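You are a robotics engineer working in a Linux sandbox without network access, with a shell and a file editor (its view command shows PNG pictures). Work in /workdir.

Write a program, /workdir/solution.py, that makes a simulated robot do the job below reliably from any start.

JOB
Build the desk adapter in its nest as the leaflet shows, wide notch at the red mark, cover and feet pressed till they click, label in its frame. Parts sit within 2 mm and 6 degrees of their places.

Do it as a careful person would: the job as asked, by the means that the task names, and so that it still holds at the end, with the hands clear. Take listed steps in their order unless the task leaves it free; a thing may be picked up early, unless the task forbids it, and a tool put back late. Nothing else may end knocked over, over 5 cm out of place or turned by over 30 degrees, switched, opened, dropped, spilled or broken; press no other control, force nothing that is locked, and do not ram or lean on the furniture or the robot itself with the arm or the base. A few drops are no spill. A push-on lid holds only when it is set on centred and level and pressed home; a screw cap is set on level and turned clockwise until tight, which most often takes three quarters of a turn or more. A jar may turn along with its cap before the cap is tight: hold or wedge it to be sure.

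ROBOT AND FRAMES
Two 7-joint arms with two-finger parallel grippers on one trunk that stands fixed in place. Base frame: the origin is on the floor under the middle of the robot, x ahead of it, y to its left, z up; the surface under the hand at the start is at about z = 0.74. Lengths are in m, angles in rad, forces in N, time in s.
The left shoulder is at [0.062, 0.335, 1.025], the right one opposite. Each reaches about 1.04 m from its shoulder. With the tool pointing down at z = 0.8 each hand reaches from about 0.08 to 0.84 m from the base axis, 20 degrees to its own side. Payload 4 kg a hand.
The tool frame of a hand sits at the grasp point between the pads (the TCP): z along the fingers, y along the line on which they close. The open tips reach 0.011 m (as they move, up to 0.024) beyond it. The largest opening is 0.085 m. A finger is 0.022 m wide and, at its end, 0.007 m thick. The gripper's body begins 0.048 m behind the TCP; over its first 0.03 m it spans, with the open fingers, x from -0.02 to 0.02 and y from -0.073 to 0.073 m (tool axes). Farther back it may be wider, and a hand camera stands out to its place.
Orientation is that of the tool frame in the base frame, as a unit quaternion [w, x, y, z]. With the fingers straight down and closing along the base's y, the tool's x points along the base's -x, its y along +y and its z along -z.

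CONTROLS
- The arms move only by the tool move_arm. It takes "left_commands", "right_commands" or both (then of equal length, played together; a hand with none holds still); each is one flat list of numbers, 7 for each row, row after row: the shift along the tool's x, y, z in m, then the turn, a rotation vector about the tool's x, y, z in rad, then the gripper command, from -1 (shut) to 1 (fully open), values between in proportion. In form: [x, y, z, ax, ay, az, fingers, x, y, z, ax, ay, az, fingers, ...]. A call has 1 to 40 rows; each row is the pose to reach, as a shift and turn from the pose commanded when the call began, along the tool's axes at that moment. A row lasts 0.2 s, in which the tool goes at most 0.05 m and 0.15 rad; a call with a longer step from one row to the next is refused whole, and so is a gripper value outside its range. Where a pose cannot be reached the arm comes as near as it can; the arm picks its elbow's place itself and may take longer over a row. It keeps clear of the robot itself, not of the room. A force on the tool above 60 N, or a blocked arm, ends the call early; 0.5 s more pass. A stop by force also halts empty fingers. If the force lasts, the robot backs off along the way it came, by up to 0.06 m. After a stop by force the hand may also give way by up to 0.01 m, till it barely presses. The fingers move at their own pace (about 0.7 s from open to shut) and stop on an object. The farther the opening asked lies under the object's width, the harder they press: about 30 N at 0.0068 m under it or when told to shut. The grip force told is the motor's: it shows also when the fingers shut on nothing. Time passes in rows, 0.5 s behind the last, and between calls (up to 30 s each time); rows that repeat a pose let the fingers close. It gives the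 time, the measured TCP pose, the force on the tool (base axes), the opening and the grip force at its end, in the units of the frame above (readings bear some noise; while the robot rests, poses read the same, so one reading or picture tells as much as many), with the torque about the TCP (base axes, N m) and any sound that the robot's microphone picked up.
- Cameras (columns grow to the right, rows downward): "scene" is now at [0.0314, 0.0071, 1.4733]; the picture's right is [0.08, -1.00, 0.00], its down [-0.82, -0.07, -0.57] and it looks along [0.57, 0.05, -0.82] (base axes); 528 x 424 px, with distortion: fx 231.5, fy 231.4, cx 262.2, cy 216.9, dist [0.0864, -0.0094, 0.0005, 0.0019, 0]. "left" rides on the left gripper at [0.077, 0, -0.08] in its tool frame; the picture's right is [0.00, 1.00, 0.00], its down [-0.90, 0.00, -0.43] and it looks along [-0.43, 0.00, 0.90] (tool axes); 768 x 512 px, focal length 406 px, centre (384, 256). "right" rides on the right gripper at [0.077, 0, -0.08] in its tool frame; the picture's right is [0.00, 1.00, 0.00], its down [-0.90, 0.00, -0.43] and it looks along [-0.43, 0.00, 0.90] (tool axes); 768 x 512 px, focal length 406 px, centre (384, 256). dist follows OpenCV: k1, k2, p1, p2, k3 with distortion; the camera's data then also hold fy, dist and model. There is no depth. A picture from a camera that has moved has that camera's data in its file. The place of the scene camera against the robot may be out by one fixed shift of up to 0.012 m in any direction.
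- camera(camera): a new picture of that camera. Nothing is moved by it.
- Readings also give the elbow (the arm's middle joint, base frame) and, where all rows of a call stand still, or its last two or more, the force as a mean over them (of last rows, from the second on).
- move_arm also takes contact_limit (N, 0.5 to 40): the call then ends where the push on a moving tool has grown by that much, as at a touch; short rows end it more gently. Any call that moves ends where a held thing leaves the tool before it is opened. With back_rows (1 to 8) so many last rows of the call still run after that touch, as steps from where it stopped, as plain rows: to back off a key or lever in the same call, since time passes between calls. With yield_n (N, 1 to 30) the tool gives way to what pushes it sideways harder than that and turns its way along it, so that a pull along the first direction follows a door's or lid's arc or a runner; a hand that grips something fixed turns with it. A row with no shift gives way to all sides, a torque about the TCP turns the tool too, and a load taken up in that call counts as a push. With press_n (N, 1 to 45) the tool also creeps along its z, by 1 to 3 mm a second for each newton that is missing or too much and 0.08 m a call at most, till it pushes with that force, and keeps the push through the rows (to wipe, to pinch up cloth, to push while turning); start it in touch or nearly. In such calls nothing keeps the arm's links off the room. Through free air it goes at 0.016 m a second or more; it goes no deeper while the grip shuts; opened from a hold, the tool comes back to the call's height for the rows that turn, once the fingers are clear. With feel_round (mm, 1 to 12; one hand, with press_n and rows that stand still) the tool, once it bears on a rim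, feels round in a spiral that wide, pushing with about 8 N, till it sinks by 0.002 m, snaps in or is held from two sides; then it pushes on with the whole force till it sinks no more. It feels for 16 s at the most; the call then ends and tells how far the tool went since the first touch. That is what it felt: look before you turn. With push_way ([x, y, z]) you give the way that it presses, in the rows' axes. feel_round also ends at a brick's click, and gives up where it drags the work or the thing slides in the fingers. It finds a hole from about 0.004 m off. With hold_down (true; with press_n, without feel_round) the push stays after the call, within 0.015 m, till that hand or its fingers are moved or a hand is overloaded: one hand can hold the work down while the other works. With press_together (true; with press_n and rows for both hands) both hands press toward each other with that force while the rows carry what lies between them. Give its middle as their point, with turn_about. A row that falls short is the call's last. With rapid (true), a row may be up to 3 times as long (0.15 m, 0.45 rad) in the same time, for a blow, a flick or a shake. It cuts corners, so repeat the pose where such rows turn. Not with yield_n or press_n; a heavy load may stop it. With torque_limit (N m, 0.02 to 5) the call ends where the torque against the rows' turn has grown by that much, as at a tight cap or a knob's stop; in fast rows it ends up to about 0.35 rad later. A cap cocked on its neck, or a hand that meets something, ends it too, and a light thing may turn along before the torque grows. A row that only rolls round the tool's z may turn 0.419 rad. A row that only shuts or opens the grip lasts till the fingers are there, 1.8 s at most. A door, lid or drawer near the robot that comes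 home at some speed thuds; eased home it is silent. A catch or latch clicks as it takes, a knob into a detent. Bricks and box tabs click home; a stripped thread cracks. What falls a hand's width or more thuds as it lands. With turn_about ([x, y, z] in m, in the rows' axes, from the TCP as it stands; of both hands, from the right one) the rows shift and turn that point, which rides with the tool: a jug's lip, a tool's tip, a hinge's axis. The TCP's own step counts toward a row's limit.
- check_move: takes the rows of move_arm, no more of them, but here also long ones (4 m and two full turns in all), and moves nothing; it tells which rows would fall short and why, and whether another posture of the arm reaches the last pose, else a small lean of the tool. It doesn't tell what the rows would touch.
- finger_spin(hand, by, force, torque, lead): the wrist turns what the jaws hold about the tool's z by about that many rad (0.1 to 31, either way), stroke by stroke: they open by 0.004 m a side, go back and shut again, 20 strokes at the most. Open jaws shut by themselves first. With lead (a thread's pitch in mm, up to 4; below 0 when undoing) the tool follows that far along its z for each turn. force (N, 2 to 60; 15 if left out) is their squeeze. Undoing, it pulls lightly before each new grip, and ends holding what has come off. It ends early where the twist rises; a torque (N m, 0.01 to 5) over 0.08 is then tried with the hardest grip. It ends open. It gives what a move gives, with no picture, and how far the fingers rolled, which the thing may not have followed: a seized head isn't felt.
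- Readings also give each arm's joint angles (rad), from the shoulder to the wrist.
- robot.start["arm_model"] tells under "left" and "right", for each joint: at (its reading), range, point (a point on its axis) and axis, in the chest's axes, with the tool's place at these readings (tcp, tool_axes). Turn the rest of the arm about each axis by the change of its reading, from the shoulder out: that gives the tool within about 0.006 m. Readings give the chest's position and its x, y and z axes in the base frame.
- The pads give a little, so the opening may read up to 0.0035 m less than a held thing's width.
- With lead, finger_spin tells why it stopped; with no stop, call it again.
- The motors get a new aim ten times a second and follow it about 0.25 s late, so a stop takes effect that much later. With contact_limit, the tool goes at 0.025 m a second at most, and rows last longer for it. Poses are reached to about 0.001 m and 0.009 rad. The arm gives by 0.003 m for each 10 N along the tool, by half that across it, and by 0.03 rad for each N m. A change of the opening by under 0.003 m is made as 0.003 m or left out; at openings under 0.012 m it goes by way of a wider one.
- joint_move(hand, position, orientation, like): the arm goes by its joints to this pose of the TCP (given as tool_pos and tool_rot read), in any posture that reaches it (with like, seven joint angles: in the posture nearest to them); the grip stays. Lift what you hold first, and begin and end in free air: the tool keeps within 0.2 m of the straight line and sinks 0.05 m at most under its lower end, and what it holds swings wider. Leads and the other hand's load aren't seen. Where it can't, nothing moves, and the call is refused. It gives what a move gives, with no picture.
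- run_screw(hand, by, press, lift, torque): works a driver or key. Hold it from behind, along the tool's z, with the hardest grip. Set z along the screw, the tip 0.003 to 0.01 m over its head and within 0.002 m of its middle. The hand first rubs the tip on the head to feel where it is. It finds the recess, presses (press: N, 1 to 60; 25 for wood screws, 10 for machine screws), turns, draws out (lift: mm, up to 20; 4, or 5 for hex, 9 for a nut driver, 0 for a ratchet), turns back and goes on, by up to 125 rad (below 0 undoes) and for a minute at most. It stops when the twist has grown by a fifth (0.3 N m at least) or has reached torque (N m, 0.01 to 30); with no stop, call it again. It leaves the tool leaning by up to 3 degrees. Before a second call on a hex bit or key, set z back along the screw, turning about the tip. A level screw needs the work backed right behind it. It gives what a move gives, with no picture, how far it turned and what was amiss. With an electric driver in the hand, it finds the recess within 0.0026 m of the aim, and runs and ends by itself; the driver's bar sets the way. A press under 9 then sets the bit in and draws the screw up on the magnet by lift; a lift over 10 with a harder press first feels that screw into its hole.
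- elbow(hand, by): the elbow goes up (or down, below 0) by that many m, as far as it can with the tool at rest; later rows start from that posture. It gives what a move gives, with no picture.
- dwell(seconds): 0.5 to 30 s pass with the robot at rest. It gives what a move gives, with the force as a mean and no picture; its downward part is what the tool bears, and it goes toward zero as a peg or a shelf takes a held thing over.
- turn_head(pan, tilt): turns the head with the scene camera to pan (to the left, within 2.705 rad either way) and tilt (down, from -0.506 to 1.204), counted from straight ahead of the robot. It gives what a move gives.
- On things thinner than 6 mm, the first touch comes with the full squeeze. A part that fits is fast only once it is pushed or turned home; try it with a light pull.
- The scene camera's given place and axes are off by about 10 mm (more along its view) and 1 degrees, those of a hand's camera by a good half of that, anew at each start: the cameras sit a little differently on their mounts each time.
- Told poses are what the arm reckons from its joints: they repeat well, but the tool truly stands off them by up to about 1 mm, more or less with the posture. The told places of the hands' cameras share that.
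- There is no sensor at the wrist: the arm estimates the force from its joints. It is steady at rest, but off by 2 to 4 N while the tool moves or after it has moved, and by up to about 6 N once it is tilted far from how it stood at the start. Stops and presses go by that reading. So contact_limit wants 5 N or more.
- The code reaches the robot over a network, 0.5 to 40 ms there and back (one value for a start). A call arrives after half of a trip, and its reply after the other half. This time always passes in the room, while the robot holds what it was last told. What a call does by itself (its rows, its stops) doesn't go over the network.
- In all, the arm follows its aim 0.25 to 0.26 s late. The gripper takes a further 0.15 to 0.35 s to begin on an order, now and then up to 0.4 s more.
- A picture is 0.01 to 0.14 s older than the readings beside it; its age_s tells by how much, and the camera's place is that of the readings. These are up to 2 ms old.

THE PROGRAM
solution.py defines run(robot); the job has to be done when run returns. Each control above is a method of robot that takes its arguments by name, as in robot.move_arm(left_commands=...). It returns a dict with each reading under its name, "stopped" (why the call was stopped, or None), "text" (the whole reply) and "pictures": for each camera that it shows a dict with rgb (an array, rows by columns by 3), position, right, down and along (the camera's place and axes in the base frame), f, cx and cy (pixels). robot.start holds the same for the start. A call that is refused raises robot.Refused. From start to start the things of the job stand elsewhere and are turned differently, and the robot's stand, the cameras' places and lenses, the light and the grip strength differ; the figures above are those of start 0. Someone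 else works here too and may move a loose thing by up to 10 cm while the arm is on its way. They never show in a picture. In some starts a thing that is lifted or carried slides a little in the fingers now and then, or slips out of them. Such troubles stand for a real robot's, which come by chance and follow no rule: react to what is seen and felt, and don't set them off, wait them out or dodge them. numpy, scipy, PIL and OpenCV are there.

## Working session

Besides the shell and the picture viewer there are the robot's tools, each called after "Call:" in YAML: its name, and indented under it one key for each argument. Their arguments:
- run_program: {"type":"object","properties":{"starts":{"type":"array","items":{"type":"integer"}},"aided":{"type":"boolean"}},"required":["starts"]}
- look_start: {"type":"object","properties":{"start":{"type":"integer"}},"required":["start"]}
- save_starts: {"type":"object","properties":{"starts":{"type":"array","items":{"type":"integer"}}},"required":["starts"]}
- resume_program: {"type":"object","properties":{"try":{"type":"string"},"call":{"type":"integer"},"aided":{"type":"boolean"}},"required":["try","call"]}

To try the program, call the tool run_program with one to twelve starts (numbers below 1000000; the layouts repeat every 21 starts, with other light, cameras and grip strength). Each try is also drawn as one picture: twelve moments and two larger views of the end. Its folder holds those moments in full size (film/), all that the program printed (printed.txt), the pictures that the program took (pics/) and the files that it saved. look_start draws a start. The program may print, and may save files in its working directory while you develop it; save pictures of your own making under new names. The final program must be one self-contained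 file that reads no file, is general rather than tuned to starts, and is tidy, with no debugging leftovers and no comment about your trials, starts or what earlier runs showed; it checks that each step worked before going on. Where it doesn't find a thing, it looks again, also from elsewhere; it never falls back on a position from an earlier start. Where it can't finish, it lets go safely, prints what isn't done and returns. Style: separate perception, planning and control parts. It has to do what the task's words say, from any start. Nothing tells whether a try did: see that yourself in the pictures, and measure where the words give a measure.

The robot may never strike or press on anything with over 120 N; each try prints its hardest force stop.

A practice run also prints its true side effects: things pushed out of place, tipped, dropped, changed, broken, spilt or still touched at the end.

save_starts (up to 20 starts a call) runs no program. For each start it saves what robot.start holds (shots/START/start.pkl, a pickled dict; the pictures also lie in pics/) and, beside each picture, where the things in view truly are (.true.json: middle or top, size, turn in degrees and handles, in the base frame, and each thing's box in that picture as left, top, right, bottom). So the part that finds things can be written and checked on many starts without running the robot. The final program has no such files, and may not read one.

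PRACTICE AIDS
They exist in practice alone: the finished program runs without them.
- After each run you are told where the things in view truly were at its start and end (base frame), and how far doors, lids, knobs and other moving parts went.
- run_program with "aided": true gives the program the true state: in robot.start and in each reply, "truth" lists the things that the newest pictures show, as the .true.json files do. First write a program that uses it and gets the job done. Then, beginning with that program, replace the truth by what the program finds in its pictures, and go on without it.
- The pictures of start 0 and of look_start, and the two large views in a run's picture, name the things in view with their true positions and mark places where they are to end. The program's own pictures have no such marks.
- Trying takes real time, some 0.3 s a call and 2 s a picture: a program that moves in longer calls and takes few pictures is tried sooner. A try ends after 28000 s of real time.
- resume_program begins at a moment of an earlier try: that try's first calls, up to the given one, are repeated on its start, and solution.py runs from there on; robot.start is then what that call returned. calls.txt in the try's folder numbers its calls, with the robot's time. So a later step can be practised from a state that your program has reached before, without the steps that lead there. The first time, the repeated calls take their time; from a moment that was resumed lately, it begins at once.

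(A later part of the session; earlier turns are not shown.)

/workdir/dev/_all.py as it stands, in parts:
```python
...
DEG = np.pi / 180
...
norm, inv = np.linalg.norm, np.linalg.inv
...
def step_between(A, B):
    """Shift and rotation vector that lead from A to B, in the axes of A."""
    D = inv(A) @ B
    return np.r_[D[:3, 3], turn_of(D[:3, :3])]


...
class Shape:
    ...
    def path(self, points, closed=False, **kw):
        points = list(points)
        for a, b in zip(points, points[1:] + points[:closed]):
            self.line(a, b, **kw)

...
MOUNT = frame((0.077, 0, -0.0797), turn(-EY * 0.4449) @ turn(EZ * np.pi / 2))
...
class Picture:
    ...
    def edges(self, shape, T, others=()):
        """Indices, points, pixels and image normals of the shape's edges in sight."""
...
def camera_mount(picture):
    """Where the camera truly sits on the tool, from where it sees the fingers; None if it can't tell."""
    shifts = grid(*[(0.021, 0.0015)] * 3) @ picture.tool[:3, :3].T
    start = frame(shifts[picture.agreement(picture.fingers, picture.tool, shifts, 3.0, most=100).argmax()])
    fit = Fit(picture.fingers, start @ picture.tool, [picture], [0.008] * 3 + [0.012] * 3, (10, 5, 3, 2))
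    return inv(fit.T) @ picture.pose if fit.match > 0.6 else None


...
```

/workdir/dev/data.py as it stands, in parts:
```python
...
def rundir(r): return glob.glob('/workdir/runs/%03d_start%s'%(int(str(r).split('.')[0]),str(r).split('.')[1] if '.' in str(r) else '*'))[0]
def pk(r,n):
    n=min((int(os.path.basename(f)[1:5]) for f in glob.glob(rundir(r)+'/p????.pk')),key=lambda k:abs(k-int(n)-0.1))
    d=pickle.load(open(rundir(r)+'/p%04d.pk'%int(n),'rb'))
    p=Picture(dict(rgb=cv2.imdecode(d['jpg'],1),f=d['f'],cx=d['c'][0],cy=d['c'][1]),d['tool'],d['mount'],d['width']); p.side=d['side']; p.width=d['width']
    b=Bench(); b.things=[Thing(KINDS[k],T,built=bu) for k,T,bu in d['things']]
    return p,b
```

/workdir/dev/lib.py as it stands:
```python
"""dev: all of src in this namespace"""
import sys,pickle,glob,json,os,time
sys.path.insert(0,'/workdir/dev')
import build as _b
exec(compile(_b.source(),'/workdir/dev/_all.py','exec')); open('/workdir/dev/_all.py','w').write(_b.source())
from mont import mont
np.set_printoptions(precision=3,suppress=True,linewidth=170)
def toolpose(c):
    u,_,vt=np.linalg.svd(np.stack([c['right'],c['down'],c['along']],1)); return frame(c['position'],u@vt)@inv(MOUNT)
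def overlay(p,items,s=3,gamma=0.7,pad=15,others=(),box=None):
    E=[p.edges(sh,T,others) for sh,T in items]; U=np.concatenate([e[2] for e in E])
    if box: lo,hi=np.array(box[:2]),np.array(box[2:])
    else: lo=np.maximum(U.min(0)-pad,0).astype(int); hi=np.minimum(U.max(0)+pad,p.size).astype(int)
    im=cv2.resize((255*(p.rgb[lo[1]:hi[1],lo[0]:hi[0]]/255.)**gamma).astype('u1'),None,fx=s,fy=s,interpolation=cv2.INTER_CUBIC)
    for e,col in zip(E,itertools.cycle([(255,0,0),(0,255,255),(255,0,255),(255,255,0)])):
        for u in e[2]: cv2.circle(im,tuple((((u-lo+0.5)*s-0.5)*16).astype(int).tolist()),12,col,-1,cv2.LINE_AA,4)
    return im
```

```bash
cd /workdir/dev; cat src/21_find.py src/22_bench.py; cat hooks.py m1.py tail.py | head -150
```

```text
BENCH = np.array([(0.22, -0.56), (0.92, 0.60)])  # the stretch that is searched
ON_BENCH = (6 * MM, 6 * MM, 0.2 * MM, 0.001, 0.001, 0.1)


@dataclass(eq=False)
class Thing:
    """A thing as last seen. `margin` is how much better this way round fitted than any other.

    One that has `fallen` may lie any way up; `laid` is the pose in which a hand laid it on its side.
    `missed` holds the tool poses in which a hand failed to take it.
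    """
    kind: Kind
    T: np.ndarray
    score: float = 1.0
    margin: float = 1.0
    built: bool = False
    fallen: bool = False
    laid: np.ndarray = None
    missed: tuple = ()

    @property
    def middle(self):
        return carry(self.T, self.kind.shape.bounds.mean(0))

    @property
    def points(self):
        return carry(self.T, solid_points(self.kind))

    @property
    def bottom(self):
        return self.points[:, 2].min()

    @property
    def top(self):
        return self.points[:, 2].max()


@lru_cache(16)
def solid_points(kind):
    """The outermost points of a thing, in its own frame."""
    shape = kind.shape
    if kind.alike == 0:
        return shape.point[shape.radius == 0]
    return np.array([corner for box in shape.boxes for corner in itertools.product(*box.T)])


def resting(kind, level, tumble=(0, 0)):
    """The pose of a thing that lies this way up at this level, with its middle over the origin."""
    R = turn(EX * tumble[0] * DEG + EY * tumble[1] * DEG)
    return frame((*-(R @ [0, 0, kind.shape.bounds[1, 2] / 2])[:2], level - (solid_points(kind) @ R[2]).min()), R)


def bench_cells(cell, height):
    xs, ys = (np.arange(low, high, cell) for low, high in BENCH.T)
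    return np.stack(np.broadcast_arrays(xs[:, None], ys, height), -1)


def patches(picture, tint, half, height, most):
    """Middles of the patches of this tint that have about this size, if they lie at this height."""
    cell = min(half) / 2.5
    cells = bench_cells(cell, height)
    view = picture.look_up(picture.likeness(tint), cells)
    wide = 2 * int(2 * max(half) / cell) + 3
    score = cv2.GaussianBlur(view, (0, 0), 1.5) - 0.8 * cv2.blur(view, (wide, wide))
    peaks = np.argwhere((score >= cv2.dilate(score, np.ones((7, 7), np.uint8))) & (score > 0.15))
    return [cells[i, j] for i, j in sorted(peaks, key=lambda p: -score[tuple(p)])[:most]]


def by_colour(picture, kind, rest, half, near):
    """The pose near this point in which the thing covers its tint and no more, and how well it does."""
    shape, cell = kind.shape, min(half) / 4
    heights = carry(rest, shape.corners)[:, 2]
    rims = [RIM * [half[0] + 1.5 * cell + MM, half[1] + 1.5 * cell + MM, 0] + EZ * z for z in (heights.min(), heights.max())]
    span = max(half) - min(half) + 3 * cell
    places = (grid((span, cell), (span, cell), (0, 1)) + [*near[:2], 0])[:, None]
    like, best = picture.likeness(kind.tint), (-1.0, None)
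    count = 1 if kind.alike == 0 and abs(rest[2, 2]) > 0.99 else int(np.pi * max(half) / cell)
    for yaw in np.arange(count) * np.pi / count:
        shown = shape.shown_spots(flat(*near[:2], 0, yaw) @ rest, picture.eye) & (shape.tints == kind.tint)
        if shown.sum() < 3:
            continue
        inner = places + carry(flat(0, 0, 0, yaw) @ rest, shape.spots[shown])
        seen = np.maximum(picture.look_up(picture.open_view, inner).sum(1), 0.7 * shown.sum())
        spilt = np.minimum(*(picture.look_up(like, places + carry(flat(0, 0, 0, yaw), rim)) for rim in rims)).mean(1)
        scores = picture.look_up(like, inner).sum(1) / seen - 1.5 * spilt
        if scores.max() > best[0]:
            best = scores.max(), flat(*places[scores.argmax(), 0], yaw) @ rest
    return best


def turned(T, yaw, about):
    """T turned about the upright through a point."""
    return flat(*about, yaw) @ frame(-np.asarray(about)) @ T


def by_edges(picture, shape, T, span, swivel, slack=ON_BENCH, others=()):
    """Fits a shape that stands within `span` m and `swivel` rad of T."""
    middle = carry(T, shape.bounds.mean(0))
    pixel = norm(middle - picture.eye) / picture.f
    blur = 1.5 if span < 8 * pixel else 3.0
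    step = blur * pixel
    shifts = grid((span, step), (span, step), (0, 1))
    guesses = [turned(T, yaw, middle)
               for yaw in grid((swivel, max(1.5 * step / norm(shape.bounds[1, :2]), swivel / 4, 1e-3)))[:, 0]]
    scores = np.array([picture.agreement(shape, guess, shifts, blur, others) for guess in guesses])
    tops, fits = scores.max(0), []
    while len(fits) < 3 and (not fits or tops.max() > 0.8 * scores.max() > 0):
        k = tops.argmax()
        guess = frame(shifts[k]) @ guesses[scores[:, k].argmax()]
        fits.append(Fit(shape, guess, [picture], slack, (1.5 * blur + 1, 2), others))
        tops[norm(shifts - shifts[k], axis=1) < 2.1 * step] = -1
    return max(fits, key=lambda fit: fit.match)


def judge(picture, kind, T, span, swivel, others=()):
    """The thing fitted near T, scored by its edges and colours."""
    fit = by_edges(picture, kind.shape, T, span, swivel, others=others)
    shares = picture.tint_shares(kind.shape, fit.T, others)
    seen = picture.in_sight(carry(fit.T, kind.shape.corners), [(picture.fingers, picture.tool, 0), *others]).mean()
    ends = fit.shares[fit.tags == END]
    match = 0.7 * fit.match + 0.3 * ends.mean() if len(ends) > 10 else fit.match
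    return Thing(kind, fit.T, max((match + shares.mean()) / 2, match - 0.2) * min(1, seen + 0.4) if len(shares) > 3 else 0.0)


def readings(picture, kind, T, span, others=()):
    """The thing fitted near T in each of the ways round that are easily taken for one another."""
    if kind.alike == 0 and abs(T[2, 2]) > 0.95:
        return [judge(picture, kind, T, span, 0, others)]
    if kind.tumbles:
        middle = carry(T, EZ * kind.shape.bounds[1, 2] / 2)
        ways = [turned(T, k * np.pi / 6, middle) for k in range(12 // kind.alike if tilt_of(T) < 0.3 else 12)]
    else:
        count = 4 if max(kind.face[:2]) < 1.3 * min(kind.face[:2]) else 2
        ways = [T @ flat(0, 0, 0, 2 * np.pi * k / count) for k in range(count // kind.alike)]
    return [judge(picture, kind, way, span, 0.2, others) for way in ways]


def find(picture, kind, level, tumbles=((0, 0),), most=4, others=(), on_mat=True):
    """The things of this kind that the picture shows standing at this level, best first."""
    things = []
    for tumble in tumbles:
        rest = resting(kind, level, tumble)
        corners = carry(rest, kind.shape.corners)
        *half, height = kind.face if tumble == (0, 0) else (*corners.max(0)[:2], corners[:, 2].max() - level)
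        for near in patches(picture, kind.tint, half, level + height, 3 * most):
            cover, T = by_colour(picture, kind, rest, half, near)
            if cover > 0.3 and (not on_mat or picture.bare_share(kind.shape, T, others) >= 0.5):
                things += readings(picture, kind, T, min(half) / 3 + 2 * MM, others)
    return best_of(things)


def best_of(things):
    """Keeps the best reading of each thing, with its lead over the best reading that differs from it."""
    kept = []
    for thing in sorted(things, key=lambda t: -t.score):
        rival = next((k for k in kept if norm((k.middle - thing.middle)[:2]) < 1.5 * min(k.kind.face[:2])), None)
        if rival is None:
            kept.append(thing)
        elif twist_between(thing.kind, rival.T, thing.T) > 0.5:
            rival.margin = min(rival.margin, rival.score - thing.score)
    return kept


def twist_between(kind, A, B):
    """The angle between two poses, but for turns that leave the thing the same."""
    D = inv(A) @ B
    return np.hypot(tilt_of(D), wrap(yaw_of(D), 2 * np.pi / kind.alike) if kind.alike else 0)
LEAST_SCORE, SURE_SCORE = 0.55, 0.7
LEAFLET_LEAN = 30 * DEG
UNDER_LABEL, AROUND_LABEL = (box_shape('white', 22, 33, height) for height in (79, 9))
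BIG_THINGS_FIRST = ((NEST,), (FEEDER,), (SHELL, COVER), (CHANNEL, BOARD), (PAD,), (CAN,), (INLET, BLOCK, FOOT))


def seen_from_above(pictures, tints, cells):
    """For each cell, how well any picture shows one of these tints there."""
    return np.max([p.look_up(p.likeness(tint), cells) for p in pictures for tint in tints], 0)


def find_leaflet(pictures, level):
    """The leaflet as solids: it stands where the longest white edge meets the mat."""
    cells = bench_cells(2 * MM, level + 4 * MM)
    mat, white = (seen_from_above(pictures, tints, cells) > 0.5 for tints in (['mat'], ['white', 'beige']))
    edge = cells[2:-3][mat[:-5] & white[5:]]
    best = np.zeros((0, 3)), None
    for yaw in grid((0.4, 0.01))[:, 0] if len(edge) else ():
        local = edge @ turn(EZ * yaw)
        counts, bins = np.histogram(local[:, 0], np.arange(0, 1.2, 4 * MM))
        line = local[abs(local[:, 0] - bins[counts.argmax()] - 2 * MM) < 5 * MM]
        best = max(best, (line, yaw), key=lambda pair: len(pair[0]))
    line, yaw = best
    if len(line) < 200:
        return []
    left, right = np.percentile(line[:, 1], [2, 98])
    T, half = flat(0, 0, level, yaw) @ frame((line[:, 0].mean(), (left + right) / 2, 0)), (right - left) / 2 / MM + 15
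    return [(box_shape('white', 5, half, 320), T @ frame(R=turn(EY * LEAFLET_LEAN))),
            (box_shape('white', 100, half, 12), T @ frame(EX * 0.1))]


def find_trays(pictures, level):
    """The pink holders as solids. One that is larger than the pad's is taken to carry tall parts."""
    cells = bench_cells(2 * MM, level + 6 * MM)
    pink = np.uint8(seen_from_above(pictures, ['pink'], cells) > 0.5)
    trays = []
    for outline in cv2.findContours(pink, cv2.RETR_EXTERNAL, cv2.CHAIN_APPROX_SIMPLE)[0]:
        if cv2.contourArea(outline) > 600:
            (x, y), size, angle = cv2.minAreaRect(np.float32(cells[outline[:, 0, 1], outline[:, 0, 0], :2]))
            shape = box_shape('pink', *(np.array(size) / 2 / MM + 2), 45 if max(size) > 0.16 else 11)
            trays.append((shape, flat(x, y, level, angle * DEG)))
    return trays


class Bench:
    """What stands where, as last seen."""

    def __init__(self):
        self.level, self.things, self.fixtures, self.mistaken = 0.74, [], [], []
        self.cells = bench_cells(5 * MM, self.level)
        self.bare = np.zeros(self.cells.shape[:2])

    def loose(self, kind):
        return [thing for thing in self.things if thing.kind is kind and not thing.built]

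    def the(self, kind):
        return next((thing for thing in self.things if thing.kind is kind), None)

    def missing(self, kind):
        return kind.count - sum(thing.kind is kind for thing in self.things)

    def is_complete(self):
        """Whether all things of the job have been found, and none is in doubt."""
        return not any(map(self.missing, sum(BIG_THINGS_FIRST, ()))) and all(thing.score > SURE_SCORE - 0.05 for thing in self.things)

    def shapes(self, *but):
        """The shapes and poses of the things, with the label as long as it lies on its feeder."""
        things = [thing for thing in self.things if thing not in but]
        offered = [(LABEL.shape, thing.T @ LABEL_ON_FEEDER) for thing in things if thing.kind is FEEDER and self.missing(LABEL)]
        return [(thing.kind.shape, thing.T) for thing in things] + offered

    def solids(self, *but, slanted=False):
        """What a hand keeps clear of. Unless it comes in slanted, the offered label takes up the room under it too."""
        room = AROUND_LABEL if slanted else UNDER_LABEL
        return [(room, raised(T, 4 * MM - room.bounds[1, 2])) if shape is LABEL.shape and self.missing(LABEL) else (shape, T)
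                for shape, T in self.shapes(*but)] + self.fixtures

    def screens(self, *but):
        """The things as they may hide others."""
        return [(shape, T, 2 * MM if shape is LABEL.shape else 0.5 * MM) for shape, T in self.shapes(*but)]

    def carries(self, thing):
        """Whether the thing lies on the bench itself."""
        return thing.bottom < self.level + 4 * MM

    def hidden(self, thing, eye):
        """The share of a thing's corners that can't be seen from this eye point for other things."""
        points, solids = carry(thing.T, thing.kind.shape.corners), self.solids(thing, slanted=True)
        return np.any([shape.hides(carry(inv(T), points), carry(inv(T), eye)) for shape, T in solids], 0).mean()

    def clearest(self, eyes, thing):
        """Of these eye points, those from which the least of the thing is hidden."""
        shares = [self.hidden(thing, eye) for eye in eyes]
        return [eye for eye, share in zip(eyes, shares) if share < min(shares) + 0.15]

    def place_for(self, step, near=None):
        """Where the part of this step belongs; of its equal poses there, the one nearest to a given pose."""
        place = self.the(step.base).T @ frame(step.place)
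        if near is None:
            return place
        twist = yaw_of(inv(place) @ near)
        return place @ flat(0, 0, 0, twist - wrap(twist, 2 * np.pi / step.kind.alike) if step.kind.alike else twist)

    def shift(self, base, T):
        """Takes in that a thing stands at T, with all that is built on it."""
        change, base.T = T @ inv(base.T), T
        for thing in self.things:
            if thing.built and STEP_OF[thing.kind].base is base.kind:
                self.shift(thing, change @ thing.T)

    def is_double(self, thing):
        """Whether another of its kind is known to stand in the thing's place."""
        return any(t is not thing and t.kind is thing.kind and norm(t.middle - thing.middle) < 8 * MM for t in self.things)

    def is_free(self, thing):
        """Whether the thing stands apart from all that is known, and from what was mistaken for it before."""
        point = np.r_[thing.middle, min(thing.kind.face[:2]) / 2][None]
        refuted = any(t.kind is thing.kind and norm(t.middle - thing.middle) < 0.012 for t in self.mistaken)
        return not refuted and clearance(point, self.shapes() + self.fixtures, rough=True) > 0

    def check(self, thing, pictures):
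        """The thing as fitted anew in the nearest picture that shows it, scored by all that do; None if none does."""
        others, points = self.screens(thing), carry(thing.T, thing.kind.shape.corners)
        showing = [p for p in pictures if p.in_sight(points, [(p.fingers, p.tool, MM), *others]).mean() > 0.7]
        showing.sort(key=lambda p: norm(p.eye - thing.middle))
        seen = [each for each in (judge(p, thing.kind, thing.T, 4 * MM, 0, others) for p in showing[:3]) if each.score]
        if not seen:
            return None
        score = np.median([each.score for each in seen])
        return replace(thing, T=next(each.T for each in seen if each.score >= score - 0.1), score=score)

    def forget_moved(self, pictures):
        """Drops the loose things that these pictures don't show in their places."""
        for thing in [t for t in self.things if not t.built and t.kind is not NEST]:
            seen = self.check(thing, pictures)
            if seen and seen.score < LEAST_SCORE - 0.12:
                self.things.remove(thing)
            elif seen and gap_between(seen.T, thing.T)[0] > 2 * MM:
                thing.T = seen.T

    def candidates(self, kind, pictures, upset):
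        """What may be things of this kind in these pictures, each scored by all that show it."""
        ways = [(0, 0), *(kind.tumbles if upset else ())]
        found = [thing for level in {kind.stand, 0.0} for picture in pictures
                 for thing in find(picture, kind, self.level + level, ways, 2 + kind.count, self.screens(), not level)
                 if thing.score > LEAST_SCORE - 0.1 and self.is_free(thing)]
        checked = [self.check(replace(thing, fallen=upset), pictures) for thing in found]
        return best_of(thing for thing in checked if thing and thing.score > LEAST_SCORE)

    def seek(self, pictures, upset=(), known=()):
        """Adds the missing things that these pictures show; those of the `upset` kinds may lie any way up.

        Things that were `known` before vie with the new finds.
        """
        for kinds in BIG_THINGS_FIRST:
            found = [thing for kind in filter(self.missing, kinds) for thing in self.candidates(kind, pictures, kind in upset)]
            found += [self.check(thing, pictures) or thing for thing in known if thing.kind in kinds and self.carries(thing)]
            perched = [thing for thing in known if thing.kind in kinds and not self.carries(thing)]
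            for thing in sorted(found + perched, key=lambda thing: -thing.score):
                if self.missing(thing.kind) and (not self.is_double(thing) if thing in perched else self.is_free(thing)):
                    self.things.append(thing)

    def update(self, pictures):
        self.forget_moved(pictures)
        self.seek(pictures)

    def map_out(self, pictures, upset):
        """Takes in pictures that cover the bench."""
        self.fixtures = find_leaflet(pictures, self.level) + find_trays(pictures, self.level)
        self.bare = seen_from_above(pictures, ['mat'], self.cells)
        self.forget_moved(pictures)
        known = [thing for thing in self.things if not thing.built and thing.kind is not NEST]
        self.things = [thing for thing in self.things if thing not in known]
        self.seek(pictures, upset, known)
_wrap(Arm,'picture',_pic)
_wrap(Arm,'calibrate',lambda r,a,p:_log('mount',a.side,r,_st(step_between(MOUNT,a.mount))))
_wrap(Job,'survey',lambda r,j:_log('survey','; '.join(_th(t) for t in j.bench.things if not t.built)))
_wrap(Job,'look_close',lambda r,j,t,l:_log('close',r,_th(t)))
_wrap(Job,'look_about',lambda r,j,k,p:_log('ABOUT','; '.join(_th(t) for t in j.bench.loose(k))))
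_wrap(Slipped,'__init__',before=lambda s,a,t:_log('SLIP',_th(t)))
_wrap(Job,'do',before=lambda j,s:(_save(j,STEPS.index(s)),_log('=== STEP',STEPS.index(s),s.kind.name)))
_wrap(Planner,'next_move',lambda m,p,t,s:_log('plan',m and (('RAKE',m.side,m.begin[:3,3],m.end[:3,3]) if isinstance(m,Rake) else (m.side,'S-'*m.slanted+('final' if m.final else 'ROUGH' if m.rough else 'relay'),'lean %.0f/%.0f roll %.0f head %.0f open %.0f'%(np.arcsin(m.take[2,0])/DEG,np.arcsin((m.goal@m.grip)[2,0])/DEG,np.arcsin(m.take[2,1])/DEG,np.arctan2((m.goal@m.grip)[1,0],(m.goal@m.grip)[0,0])/DEG,(m.opening-m.width)*1e3)))))
_wrap(Hands,'pick_up',lambda r,h,m:_log('pick',r,'w %.1f'%(h.arms[m.side].width*1e3),_th(m.thing)))
_f0=Load.take
def _tk(l,fit,p,o):
    b=p.tool@l.pose; c=frame(carry(b,EZ*l.thing.kind.hold[0]),p.tool[:3,:3]); first=l.marks is None; _f0(l,fit,p,o)
    _log(' held' if first else ' SLID','m%.2f'%fit.match,_st(step_between(c,fit.T@inv(b)@c)),'marks',len(l.marks[0]))
Load.take=_tk
_wrap(Load,'marks_kept',lambda r,l,p:setattr(l,'kept',r))
_wrap(globals(),'sight_nest',lambda r,*a:r or _log(' NEST NOT SEEN'))
_wrap(Hands,'sight_both',lambda r,h,a,s:_log(' miss',_st(step_between(r,a.load.thing.T)),'lag',(a.aim-a.pose)[:3,3]*1e3,'k%.2f'%a.load.kept,'base',_st(step_between(h.bench.the(NEST).T,h.bench.the(s.base).T))[[0,1,5]]))
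_wrap(Hands,'press',lambda r,h,*k:_log('PRESS',r))
_wrap(Hands,'put_aside',before=lambda h,a:_log('ASIDE'))
_wrap(Hands,'set_in',lambda r,h,a,*k:_log('set_in',r,'click',a.clicked))
_wrap(Arm,'probe',lambda r,a,way,*k,**kw:_log(' probe',r,'F',a.force,'end',(a.pose-way[-1])[:3,3]*1e3))
def _in(r,b,t,s,ps):
    pl=b.place_for(s,near=r[1].T); fr=Fit(t.kind.shape,r[1].T,ps,FREELY,(8,5,3,2),b.screens(t)); sh=ps[-1].tint_shares(t.kind.shape,r[1].T,b.screens(t))
    _log('inspect',r[0],_st(step_between(pl,r[1].T)),'m%.2f'%r[1].match,'free',_st(step_between(pl,fr.T)),'m%.2f'%fr.match,'tint %.2f/%d'%(sh.mean() if len(sh) else -1,len(sh)))
_wrap(globals(),'inspect',_in)
_wrap(globals(),'notch_evidence',lambda r,*a:_log(' notch %.2f'%r))
_wrap(Arm,'read',lambda r,a,rep:a.tangled and _log(' TANGLED',a.side,a.elbow,a.joints))
_wrap(Arm,'unfold',lambda r,a,T:_log(' UNFOLD',r,a.side,a.joints))
_wrap(Labelling,'take',lambda r,l:_log('L take',r,l.label.T[:3,3]*1e3,l.arm.load and _st(step_between(inv(l.pinch.grip),l.arm.load.pose))))
_wrap(Labelling,'sight',lambda r,l:r or _log('L NOT SEEN'))
_wrap(Labelling,'set_down',lambda r,l,lead:_log('L down',r,'lead',_st(lead)[[0,1,5]],'at',_st(step_between(l.pinch.slanted(l.bench.place_for(LABEL_STEP)),l.label.T))))
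_wrap(Labelling,'peel',lambda r,l:_log('L peel',r))
_wrap(Labelling,'pin',lambda r,l,f:_log('L pin',r is not None and _st(r)[[0,1,5]],'F',l.watcher.force))
_wrap(Job,'stick_label',before=lambda j:(_save(j,12),_log('=== LABEL')))
_run=run
def run(robot):
    import sys
    global REC,START
    out=sys.stdout; sys.stdout=open('log.txt','w',buffering=1); t0=time.time(); REC=_Rec(robot); START=robot.start
    _wrap(Job,'build',before=lambda j:JOB.append(j))
    try: _run(REC)
    except Exception: traceback.print_exc(file=sys.stdout); print(traceback.format_exc()[-300:],file=out)
    sys.stdout=out; L=open('log.txt').read().split('\n')
    print('real %.0f'%(time.time()-t0),'todo',len(JOB[0].to_do),*[l for l in L if l.startswith('Stopped')],'slips',sum('SLIP' in l for l in L),'aside',sum('ASIDE' in l for l in L),'about',sum('ABOUT' in l for l in L),'surveys',JOB[0].surveys)
# ---- dev tail: logging, snapshots
import pickle,copyreg,functools,time,os,traceback,glob
np.set_printoptions(precision=2,suppress=True,linewidth=200)
_K={k.name:k for k in globals().copy().values() if isinstance(k,Kind)}
class _Rec:
    def __init__(s,r,n=0): s._r,s.n,s.start,s.Refused,s.last,s.truth,s.np=r,n,r.start,r.Refused,r.start,r.start.get('truth'),0
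    def __getattr__(s,k):
        f=getattr(s._r,k)
        def g(**kw):
            s.n+=1; r=f(**kw); s.last=r if 'clock' in r else s.last
            if r.get('truth'): s.truth=r['truth']
            ex=[l for l in r['text'].split('\n') if l.strip() and not l.startswith(('left_','right_','clock','chest','head '))and k!='camera']
            ex=[l for l in ex if not l.startswith(_QUIET)]
            if ex or r['stopped']: print('      #%d %s %s'%(s.n,{a:b for a,b in kw.items() if 'commands' not in a and a not in('push_way','like','orientation','position')},' | '.join(ex)[:330] or r['stopped']))
            return r
        return g
_QUIET=('left joints allow','right joints allow')
def _log(*a): print('%4d %5.0f'%(REC.n,REC.last['clock']),*a)
def _st(s): return np.r_[s[:3]*1e3,s[3:]/DEG]
def _wrap(o,name,after=None,before=None):
    f=o[name] if isinstance(o,dict) else getattr(o,name)
    def g(*a,**k):
        if before: before(*a,**k)
        r=f(*a,**k)
        if after: after(r,*a,**k)
        return r
    o.__setitem__(name,g) if isinstance(o,dict) else setattr(o,name,g)
def _th(t): return '%s %s y%.0f t%.0f s%.2f m%.2f'%(t.kind.name.split()[-1],t.T[:3,3]*1e3,yaw_of(t.T)/DEG,tilt_of(t.T)/DEG,t.score,t.margin)
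def _pic(r,arm,reply=None):
    r.n=REC.n
    with open('p%04d.pk'%REC.n if reply is None else 'p0000%s.pk'%arm.side,'wb') as f:
        pickle.dump(dict(jpg=cv2.imencode('.png',r.rgb)[1],f=r.f,c=r.centre+0.5,tool=r.tool,mount=arm.mount,width=arm.width,side=arm.side,things=[(t.kind.name,t.T,t.built) for t in JOB[0].bench.things] if JOB else []),f)
JOB=[]
def _save(job,i):
    b=job.bench
    pickle.dump(dict(n=REC.n,i=i,level=b.level,bare=b.bare,fix=[(s.bounds,T) for s,T in b.fixtures],things=[(t.kind.name,t.T,t.score,t.margin,t.built) for t in b.things],surveys=job.surveys,last=job.hands.last.side,
        arms={k:dict(mount=a.mount,aim=a.aim,offset=a.offset,opening=a.opening) for k,a in job.hands.arms.items()},start={k:v for k,v in START.items() if k in('arm_model','chest position')}),open('snap%02d.pk'%i,'wb'))
def _load(robot,f):
    global REC,START
    d=pickle.load(open(f,'rb')); REC=_Rec(robot,d['n']); START=dict(robot.start); START.update(d['start'])
    START['pictures']={k:robot.camera(camera=k)['pictures'][k] for k in('left','right')}; REC.n+=2; REC.start=START
    job=Job(REC); b=job.bench; b.level,b.bare,job.surveys=d['level'],d['bare'],d['surveys']; job.hands.last=job.hands.arms[d['last']]
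    b.fixtures=[(box_shape('pink',*(bd[1]*1e3)),T) for bd,T in d['fix']]; b.things=[Thing(_K[n],*r) for n,*r in d['things']]
    for k,a in job.hands.arms.items(): a.__dict__.update(d['arms'][k])
    JOB[:]=[job]; return job,d['i']
def _begin(robot):
    global REC,START
    REC=_Rec(robot); START=robot.start; job=Job(REC); JOB[:]=[job]; return job
def _truth(*names): return [(t['name'].split()[-1],t['centre'],t['yaw'],t['tilt']) for t in REC.truth or [] if any(n in t['name'] for n in names)]
```

```bash
cd /workdir; cat runs/*/log.txt 2>/dev/null | grep -E '^ +#' | sed -E 's/^ +#[0-9]+ //; s/[-0-9.]+/N/g' | cut -c1-200 | sort | uniq -c | sort -rn | head -50; ls runs | tail -8
```

```text
    546 {'contact_limit': N} stopped in row N (left hand): the force on the tool changed by as much as was asked; the commanded pose now lies on the row's line, as far along as the tool got
    243 {'press_n': N} heard: snap
    218 {'contact_limit': N} stopped in row N (right hand): the force on the tool changed by as much as was asked; the commanded pose now lies on the row's line, as far along as the tool got
     46 {'press_n': N, 'feel_round': N} the right tool went since the first touch: [N, N, N]
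     35 {'press_n': N, 'feel_round': N} the left tool went since the first touch: [N, N, N]
     30 {} stopped in row N (left hand): the held thing left the tool; the commanded pose is now the measured one
     25 {'press_n': N, 'feel_round': N} the right tool went since the first touch: [N, N, N] | stopped in row N (right hand): it sank and bears again, or is held from two sides; the commanded pose is now the 
     19 {'press_n': N, 'feel_round': N} the left tool went since the first touch: [N, N, N] | heard: snap | stopped in row N (left hand): it sank and bears again, or is held from two sides; the commanded pose
     16 {} left hand out of reach, approached as far as the arm can: row N (row N: joint N at its end (N is at the shoulder); short by N m and N rad)
     14 {} stopped in row N (right hand): the held thing left the tool; the commanded pose is now the measured one
     13 {'press_n': N, 'feel_round': N} the left tool went since the first touch: [N, N, N] | stopped in row N (left hand): it sank and bears again, or is held from two sides; the commanded pose is now the me
      5 {'contact_limit': N} left hand out of reach, approached as far as the arm can: row N (row N: joint N at its end (N is at the shoulder); short by N m and N rad)
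      2 {} stops so far: N
      2 {} heard: snap
      2 {'press_n': N, 'feel_round': N} left hand out of reach, approached as far as the arm can: row N (row N: joint N at its end (N is at the shoulder); short by N m and N rad) | the left tool went since th
      2 {'contact_limit': N} stopped in row N (left hand): the held thing left the tool; the commanded pose is now the measured one
      1 {} heard: thud
      1 {} heard: snap | stops so far: N | stopped in row N (right hand): the arm was blocked (hand on something outside); the commanded pose is now the measured one
      1 {} heard: pop | stopped in row N (right hand): the held thing left the tool; the commanded pose is now the measured one
      1 {'press_n': N, 'feel_round': N} the right tool went since the first touch: [N, N, N] | heard: snap | stopped in row N (right hand): it sank and bears again, or is held from two sides; the commanded po
      1 {'contact_limit': N} stops so far: N | stopped in row N (right hand): the force on the tool changed by as much as was asked; the commanded pose now lies on the row's line, as far along as the tool got
056_start164
057_start164
058_start162
058_start163
058_start168
058_start171
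058_start178
058_start185
```

```bash
cd /workdir/dev; cat t30.py data.py; cat src/11_models.py | sed -n '/def finger_shape/,/^def /p'; grep -n "MOUNT" src/*.py | head
```

```text
from data import *
np.set_printoptions(precision=2,suppress=True,linewidth=150)
st=lambda s:np.r_[s[:3]*1e3,s[3:]/DEG]
p,b=pk('58.171',7); m=inv(p.tool)@p.pose; print(p.width,p.f,p.tool[:3,3])
for dz in (-5,-2.5,0,2.5,5,7.5):
    p.pose=p.tool@stepped(m,[0,0,dz*MM,0,0,0]); fit=Fit(p.fingers,p.tool,[p],[0.008]*3+[0.012]*3,(4,3,2)); print(dz,st(step_between(MOUNT,inv(fit.T)@p.pose)),'m%.2f'%fit.match)
for n in (2,4,7,9,12,14,85,108,117,125,145,166,193,269,305,346):
    p,b=pk('58.171',n); T=flat(.661,.085,.740,-np.pi/2); best=None
    for z in (-6,-4,-2,0,2):
        f=by_edges(p,NEST.shape,raised(T,z*MM),3*MM,0,(3*MM,3*MM,3*MM,.002,.002,.01),[])
        if best is None or f.match>best.match: best=f
    print(n,p.side,p.width,p.eye*1e3,'nest',best.T[:3,3]*1e3,'m%.2f'%best.match,len(best.shares))
from lib import *
def truths(n):
    out=[]
    for c in('scene','left','right'):
        for t in json.load(open(f'/workdir/shots/{n}/pics/000_{c}.true.json'))['things']:
            if not any(t['name']==o['name'] and t['centre']==o['centre'] for o in out): out.append(t)
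    return out
STARTS=sorted(int(n) for n in os.listdir('/workdir/shots'))
def startpics(n):
    s=pickle.load(open(f'/workdir/shots/{n}/start.pkl','rb')); f=f'/workdir/shots/{n}/mount.pk'
    P=[Picture(s['pictures'][k],toolpose(s['pictures'][k]),MOUNT,0.0851) for k in('left','right')]
    if not os.path.exists(f): pickle.dump([camera_mount(p) for p in P],open(f,'wb'))
    for p,m in zip(P,pickle.load(open(f,'rb'))): p.pose=p.tool@m
    return P
def lp(f):
    d=pickle.load(open(f,'rb')); c=d['pictures'][d['side']]; p=Picture(c,toolpose(c),MOUNT,d['last'][d['side']+'_width']); p.pose=p.tool@camera_mount(p); return p
NAMES={'lower shell':SHELL,'shield channel':CHANNEL,'finished circuit board':BOARD,'grey inlet':INLET,'orange output block':BLOCK,'blue thermal pad':PAD,'copper shield can':CAN,'rating label':LABEL,'desk adapter cover':COVER,'rubber foot':FOOT,'label feeder':FEEDER}
def tpose(t):
    k=NAMES.get(t['name']); T=flat(*t['centre'][:2],t['foot_top_z'][0],t['yaw']*DEG)
    if k is INLET: T=T@frame((0,-0.00145,0))
    if k is BLOCK: T=T@frame((0,0.00145,0))
    if k is FEEDER: T=T@frame((0,0.004,0))
    if k is FOOT and t['tilt']==180: T=T@frame((0,0,0.012),turn(EX*np.pi))
    return k,T
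KINDS={k.name:k for k in list(NAMES.values())+[NEST]}
def rundir(r): return glob.glob('/workdir/runs/%03d_start%s'%(int(str(r).split('.')[0]),str(r).split('.')[1] if '.' in str(r) else '*'))[0]
def pk(r,n):
    n=min((int(os.path.basename(f)[1:5]) for f in glob.glob(rundir(r)+'/p????.pk')),key=lambda k:abs(k-int(n)-0.1))
    d=pickle.load(open(rundir(r)+'/p%04d.pk'%int(n),'rb'))
    p=Picture(dict(rgb=cv2.imdecode(d['jpg'],1),f=d['f'],cx=d['c'][0],cy=d['c'][1]),d['tool'],d['mount'],d['width']); p.side=d['side']; p.width=d['width']
    b=Bench(); b.things=[Thing(KINDS[k],T,built=bu) for k,T,bu in d['things']]
    return p,b
def finger_shape(width):
    s = Shape(0.8)
    end, half, corner = tip_beyond(width) / MM + 1.0, 10.93, 5.12
    root, bend = end - 37.5, end - corner
    for side in (-1, 1):
        inner, seam, outer = (side * (width / MM / 2 + depth) for depth in (0.12, 1.66, 6.76))
        s.block((-half, inner + side * 0.2, root), (half, outer - side * 0.2, bend))
        s.block((corner - half, inner + side * 0.2, root), (half - corner, outer - side * 0.2, end))
        s.block((-7, outer, root), (7, outer + side * 6, end - 14))
        s.block((-half, inner + side * 2, root - 30), (half - 1, outer + side * 25, root - 1))
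        for x, y in ((half, outer), (half, seam), (-half, inner)):
            s.line((x, y, root + 1), (x, y, bend))
        s.line((corner - half, inner, end), (half - corner, inner, end))
        s.line((half, seam + side * 0.5, root), (half, outer - side * 0.5, root))
        s.line((half - 1, inner, root), (1 - half, inner, root))
        s.line((half - corner, inner + side, bend), (half - corner, outer - side, bend), corner, (1, 0, 1), 45)
        s.path([(corner - half - corner * np.cos(a), inner, bend + corner * np.sin(a)) for a in np.arange(5) * np.pi / 8])
    return s.done()


def nest_shape():
src/11_models.py:4:MOUNT = frame((0.077, 0, -0.0797), turn(-EY * 0.4449) @ turn(EZ * np.pi / 2))
src/41_grips.py:58:        return frame(T[:3, 3] + 0.18 * EZ - R @ MOUNT[:3, 3], R)
src/41_grips.py:144:        return 0.7 * likeness + 2 * self.bench.hidden(thing, (take @ MOUNT)[:3, 3] + HOVER * way_out(take, slanted))
src/41_grips.py:329:            T = frame(eye - R @ MOUNT[:3, 3], R)
src/41_grips.py:330:            right, down, along = unit(carry(inv(T @ MOUNT), point))
src/60_arm.py:20:        self.offset, self.opening, self.mount = np.zeros(3), WIDEST, MOUNT
src/60_arm.py:28:        steps = [step_between(MOUNT, mount) for mount in map(camera_mount, pictures) if mount is not None]
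src/60_arm.py:30:            self.mount = stepped(MOUNT, np.median(steps, 0))
src/60_arm.py:49:        tool = frame(data['position'], u @ vt) @ inv(MOUNT)
```

```bash
cd /workdir; grep -h "mount" runs/0[3-5]*/log.txt | grep -v "^ *#" | awk '{$1="";$2="";print}' | sort -u | head -80; cd dev; cat pm.py; cat lg.sh
```

```text
  mount left True [ -3.16 0.83 -12.64 0.57 0.32 -0.25]
  mount left True [ -6.51 -5.29 -12.36 -0.01 0.46 -0.25]
  mount left True [ 0.01 -0.24 13.43 0.12 0.05 -0.03]
  mount left True [ 0.12 1.83 -13.81 0.6 -0.48 -0.47]
  mount left True [ 0.31 -0.63 -5.22 -0.85 0.14 0.48]
  mount left True [ 0.54 -0.22 -8.52 0.01 -0.26 -0.47]
  mount left True [ 1.17 -2.79 1.12 0.05 0.01 0.85]
  mount left True [ 1.3 4.11 -14.11 -0.29 0.16 0.39]
  mount left True [ 1.4 2.27 -12.51 0.22 0.01 -0.34]
  mount left True [ 1.6 1.63 -7.26 -0.06 -0.11 -0.08]
  mount left True [ 1.72 2.07 -0.53 0.22 -0.06 0.31]
  mount left True [ 2.43 0.76 -1.54 -0.45 -0.24 0.03]
  mount left True [ 2.54 6.33 -2.21 -0.62 0.07 0.3 ]
  mount left True [ 2.91 -2.18 1.73 0.14 0.74 0.23]
  mount left True [ 3. 2.32 -6.57 0.11 -0.05 0.49]
  mount left True [ 3.18 -2.58 11.06 0.22 -0.41 -0.04]
  mount left True [ 3.52 2.44 -1.42 0.4 -0.22 0.09]
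  mount left True [ 3.6 -1.06 -10.87 0.77 0.08 -0.95]
  mount left True [ 4.07 -0.73 -1.45 -0.23 -0.01 0.14]
  mount left True [-0.29 2.58 9.57 0.05 0.38 0.11]
  mount left True [-0.33 3.04 -5.1 -0.6 -0.21 0.16]
  mount left True [-0.59 6.58 -5.71 -0.17 -0.2 0.41]
  mount left True [-0.63 4.91 -2.67 -0.03 0.15 -0.02]
  mount left True [-0.64 4.05 7.44 0.18 -0.18 0.44]
  mount left True [-1.08 -2.55 11.99 0.59 -0.3 0.31]
  mount left True [-1.13 1.18 -4.71 -0.16 0.25 0.13]
  mount left True [-1.86 4.55 -5.91 0.38 -0.02 0.28]
  mount left True [-1.92 -0.08 5.92 0.06 0.52 -0.33]
  mount left True [-2.23 3.25 0.8 0.24 0.42 0.08]
  mount left True [-3.6 -5.62 7.35 0.24 0.43 0.34]
  mount left True [-4.16 5.8 17.09 0.13 -0.36 -0.1 ]
  mount left True [-4.2 2.32 1.58 -0.17 0.6 0.56]
  mount left True [-4.42 -3.33 -5.04 -0.16 0.04 0.57]
  mount left True [-4.52 2.98 -3.43 0.15 -0.11 -0.18]
  mount left True [-5.72 -3.78 3.27 -0.1 0.12 0.56]
  mount left True [-6.63 -1.28 0.77 0.38 0.22 -0.07]
  mount left True [1.58 0.76 0.1 0.35 0.33 0.32]
  mount left True [10.89 -1.2 0.49 -0.07 0.04 0.2 ]
  mount right True [ 0.14 -1.76 -2.2 0.32 0.68 0.38]
  mount right True [ 0.33 3.8 12.46 0.16 0.2 0.1 ]
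  mount right True [ 0.44 2.77 6.87 -0.05 -0.24 -0.4 ]
  mount right True [ 0.51 2.07 -1.62 0.09 -0.44 0.11]
  mount right True [ 0.71 5.66 -1.68 -0.44 -0.54 0.36]
  mount right True [ 0.77 -0.57 2.41 0.03 -0.02 -0.11]
  mount right True [ 0.91 -3.05 -1.05 0.3 -0.4 0.05]
  mount right True [ 0.93 -6.57 -3.32 0.66 -0.29 0.14]
  mount right True [ 1.12 -3.67 11.08 0.81 0.46 -0.5 ]
  mount right True [ 1.4 -3.98 1.88 0.06 -0.34 -0.08]
  mount right True [ 1.65 7.09 -4.71 0.12 -0.97 0.14]
  mount right True [ 2.53 5.2 14.4 -0.18 0.12 -0.13]
  mount right True [ 2.82 -2.81 6.72 -0.18 0.02 -0.15]
  mount right True [ 2.92 -1.29 -5.32 0.12 0.61 0.34]
  mount right True [ 3.71 -1.36 4.1 -0.62 -0.1 0.25]
  mount right True [ 4.73 -3.17 1.78 0.26 -0.3 0.09]
  mount right True [ 7.01 -1.39 5.86 -0.36 0.44 0.19]
  mount right True [ 7.79 -4.76 2.52 0.48 0.37 -0.34]
  mount right True [-0.04 -1.67 -4.17 0.11 0.22 0.85]
  mount right True [-0.32 -2.29 -1.61 0.33 0.4 -0.36]
  mount right True [-0.56 2.39 8.24 0.08 0.16 -0.19]
  mount right True [-0.77 2.72 7.46 -0.36 -0.05 0.38]
  mount right True [-1.31 2.06 6.5 -0.05 -0.05 -0.1 ]
  mount right True [-1.32 0.37 -1.83 0.18 0.32 0.77]
  mount right True [-1.42 3.43 -1.48 -0.02 -0.47 -0.35]
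  mount right True [-1.48 -4.14 0.93 0.1 0.36 0.29]
  mount right True [-1.58 4.93 0.6 0.24 0.08 -0.46]
  mount right True [-2.3 2.94 3.13 0.18 -0.23 -0.25]
  mount right True [-3.23 -3.92 -1.56 0.21 -0.31 0.14]
  mount right True [-3.32 -0.91 -1.98 -0.35 0.69 0.39]
  mount right True [-3.75 -2.16 -8.89 0.67 0.16 -0.08]
  mount right True [-4.27 1.48 0.94 -0.35 0.4 -0.46]
  mount right True [-5.05 -0.42 -0.84 -0. -0.12 0.17]
  mount right True [-5.11 -0.05 5.52 0.38 0.51 0.21]
  mount right True [-5.42 2.56 0.99 0.33 -0.5 -0.41]
  mount right True [-6.44 -1.86 3.74 0.71 0.26 0.02]
  mount right True [11.81 1.66 -4.32 0.11 0.67 0.09]
  mount right True [2.72 2.97 4.63 0.39 0.11 0.1 ]
"""pm.py run n n n [-b x0,y0,x1,y1] [-s scale] [-c cols]: montage of saved pictures"""
import pickle,cv2,numpy as np,glob,sys
a=sys.argv[1:]; o={}
while len(a)>3 and a[-2].startswith('-'): o[a[-2]]=a[-1]; a=a[:-2]
r,_,s=a[0].partition('.'); d=glob.glob('/workdir/runs/%03d_start%s'%(int(r),s or '*'))[0]
x0,y0,x1,y1=eval(o.get('-b','0,0,768,512')); c=int(o.get('-c',3)); ims=[]
import os
for n in a[1:]:
    n=str(min((int(os.path.basename(f)[1:5]) for f in glob.glob(d+'/p????.pk')),key=lambda k:abs(k-int(n)-0.1)))
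    im=cv2.imdecode(pickle.load(open(d+'/p%04d.pk'%int(n),'rb'))['jpg'],1)[y0:y1,x0:x1,::-1]
    im=cv2.resize((255*(im/255.)**float(o.get('-g',.8))).astype('u1'),None,fx=float(o.get('-s',1)),fy=float(o.get('-s',1)),interpolation=cv2.INTER_CUBIC)
    ims.append(cv2.putText(im,n,(4,16),0,.5,(0,255,255),1))
c=min(c,len(ims)); ims+=[ims[0]*0]*(-len(ims)%c)
cv2.imwrite('/workdir/dev/v.png',np.vstack([np.hstack(ims[k:k+c]) for k in range(0,len(ims),c)]))
#!/bin/bash
# lg.sh run.start from to [grep -v pattern]
f=$(ls -d /workdir/runs/$(printf %03d ${1%.*})_start${1#*.})/log.txt
awk -v a=${2:-0} -v b=${3:-9999} '{n=$1; sub("#","",n); if (n ~ /^[0-9]+$/) cur=n+0; if (cur>=a && cur<=b) print}' $f | grep -v '^  File\|^    [a-z~^]\|^Traceback' | grep -v "${4:-zzzz}" | sed -E 's/ +/ /g; s/\[ /[/g; s/ \]/]/g; s/the right tool|the left tool//; s/stopped in row [0-9]+ \((left|right) hand\)://; s/the force on the tool changed.*/touch/; s/; the commanded pose.*//; s/went since the first touch://; s/held (m[0-9.]+) \[(-?0\. ){5}-?0\.\]/held \1 =/; s/(\.[0-9])[0-9]([] ])/\1\2/g' | cut -c1-${W:-170}
```

```bash
cd /workdir/dev; cat > t31.py <<'EOF'
from data import *
np.set_printoptions(precision=2,suppress=True,linewidth=150)
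st=lambda s:np.r_[s[:3]*1e3,s[3:]/DEG]
p,b=pk('58.171',7); m=inv(p.tool)@p.pose; print(p.width,p.f,p.tool[:3,3], st(step_between(MOUNT,m)))
import sys
for n in (7,):
    p,b=pk('58.171',n)
    img=p.rgb.copy(); S=3
    big=cv2.resize(img,None,fx=S,fy=S,interpolation=cv2.INTER_CUBIC)
    _,_,uv,_=p.edges(p.fingers,p.tool)
    for u in uv: cv2.circle(big,tuple(((u+0.5)*S).astype(int)),1,(255,0,0),-1)
    print(uv.min(0),uv.max(0))
    y0=int(uv[:,1].min()-20)*S
    out=np.hstack([big[y0:,60*S:300*S],big[y0:,470*S:710*S]])
    cv2.imwrite('v.png',out[...,::-1])
EOF
python t31.py
```

```text
0.0853 406.4 [0.44 0.28 1.01] [ 0. -0. -0. -0. -0. -0.]
[126.   338.49] [641.   505.24]
```

```bash
cd /workdir/dev; cat > t31.py <<'EOF'
from data import *
np.set_printoptions(precision=2,suppress=True,linewidth=150)
st=lambda s:np.r_[s[:3]*1e3,s[3:]/DEG]
ns=sorted(int(os.path.basename(f)[1:5]) for f in glob.glob(rundir('58.171')+'/p????.pk'))[:14]
for n in ns:
    p,b=pk('58.171',n); m=inv(p.tool)@p.pose; print(n,p.side,p.width,p.f,p.tool[:3,3], st(step_between(MOUNT,m)))
    if p.side=='left' and abs(st(step_between(MOUNT,m))).max()>1 and p.width>0.08: q=p
p=q
img=p.rgb.copy(); S=3
big=cv2.resize(img,None,fx=S,fy=S,interpolation=cv2.INTER_CUBIC)
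big=(255*(big/255.)**.6).astype('u1')
_,_,uv,_=p.edges(p.fingers,p.tool)
for u in uv[::2]: cv2.circle(big,tuple(((u+0.5)*S).astype(int)),1,(255,0,0),-1)
y0=int(uv[:,1].min()-20)*S
out=np.hstack([big[y0:,90*S:300*S],big[y0:,470*S:680*S]])
cv2.imwrite('v.png',out[...,::-1])
EOF
python t31.py
```

```text
5 left 0.0853 406.4 [0.68 0.3  1.01] [ 0. -0.  0.  0. -0. -0.]
7 left 0.0853 406.4 [0.44 0.28 1.01] [ 0. -0. -0. -0. -0. -0.]
9 left 0.0853 406.4 [0.56 0.06 1.01] [-0.  0.  0. -0. -0. -0.]
12 right 0.0853 406.4 [ 0.68 -0.18  1.01] [ 0. -0. -0. -0.  0.  0.]
14 right 0.0853 406.4 [ 0.44 -0.14  1.01] [-0. -0. -0.  0.  0. -0.]
16 right 0.0853 406.4 [ 0.78 -0.21  0.82] [ 0.33  3.8  12.46  0.16  0.2   0.1 ]
24 right 0.0847 406.4 [ 0.74 -0.21  0.89] [ 0.33  3.8  12.46  0.16  0.2   0.1 ]
26 right 0.0847 406.4 [ 0.72 -0.2   0.81] [ 0.33  3.8  12.46  0.16  0.2   0.1 ]
28 right 0.0847 406.4 [ 0.73 -0.24  0.81] [ 0.33  3.8  12.46  0.16  0.2   0.1 ]
30 right 0.0739 406.4 [ 0.72 -0.22  0.81] [ 0.33  3.8  12.46  0.16  0.2   0.1 ]
34 right 0.058 406.4 [ 0.71 -0.22  0.76] [ 0.33  3.8  12.46  0.16  0.2   0.1 ]
37 right 0.058 406.4 [0.66 0.09 0.8 ] [ 0.33  3.8  12.46  0.16  0.2   0.1 ]
39 right 0.058 406.4 [0.66 0.09 0.79] [ 0.33  3.8  12.46  0.16  0.2   0.1 ]
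41 right 0.058 406.4 [0.66 0.09 0.78] [ 0.33  3.8  12.46  0.16  0.2   0.1 ]Traceback (most recent call last):
  File "/workdir/dev/t31.py", line 8, in <module>
    p=q
      ^
NameError: name 'q' is not defined
```

View /workdir/dev/v.png

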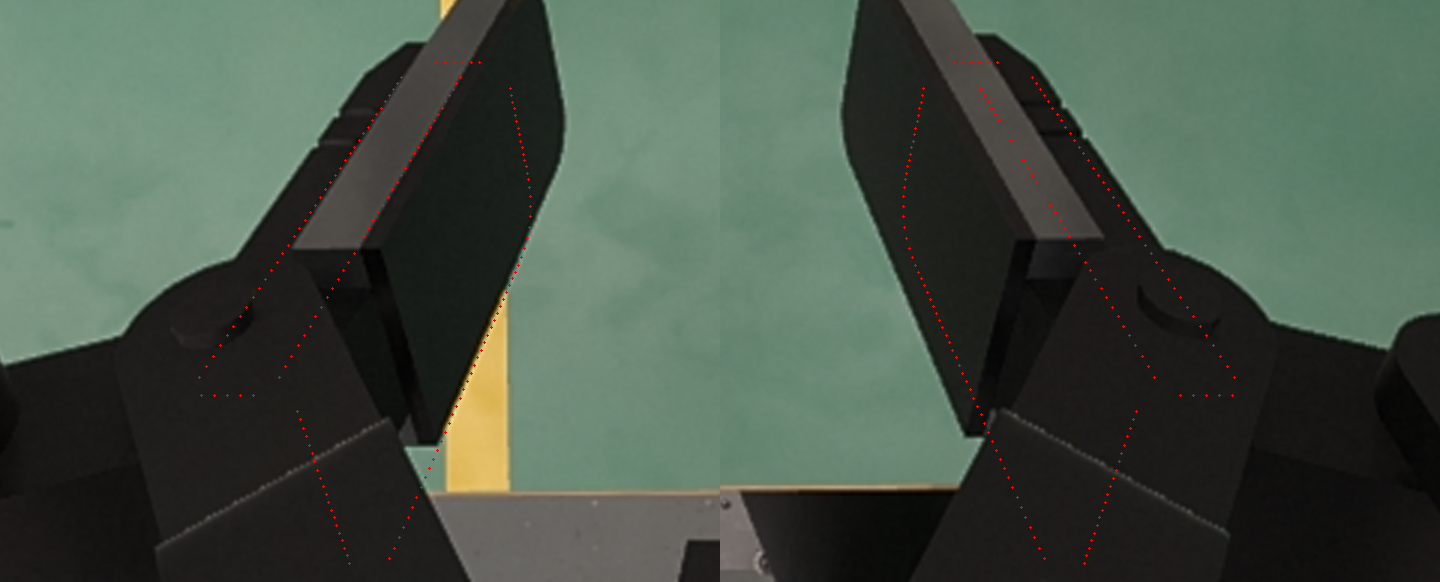

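```bash
cd /workdir/dev; cat > t31.py <<'EOF'
from data import *
np.set_printoptions(precision=2,suppress=True,linewidth=150)
st=lambda s:np.r_[s[:3]*1e3,s[3:]/DEG]
for n in (5,7,9):
    p,b=pk('58.171',n); m=camera_mount(p); print(n,st(step_between(MOUNT,m)))
p,b=pk('58.171',7); p.pose=p.tool@camera_mount(p)
img=p.rgb.copy(); S=4
big=cv2.resize(img,None,fx=S,fy=S,interpolation=cv2.INTER_CUBIC)
big=(255*(big/255.)**.6).astype('u1')
_,_,uv,_=p.edges(p.fingers,p.tool)
for u in uv[::2]: cv2.circle(big,tuple(((u+0.5)*S).astype(int)),1,(255,0,0),-1)
y0=int(uv[:,1].min()-10)*S; y1=int(uv[:,1].max()+10)*S
out=np.hstack([big[y0:y1,140*S:270*S],big[y0:y1,490*S:620*S]])
cv2.imwrite('v.png',out[...,::-1])
EOF
python t31.py
```

```text
5 [  1.27   4.19 -14.13  -0.25   0.18   0.39]
7 [  1.3    4.14 -14.12  -0.27   0.16   0.39]
9 [  1.3    4.08 -14.08  -0.31   0.16   0.4 ]
```

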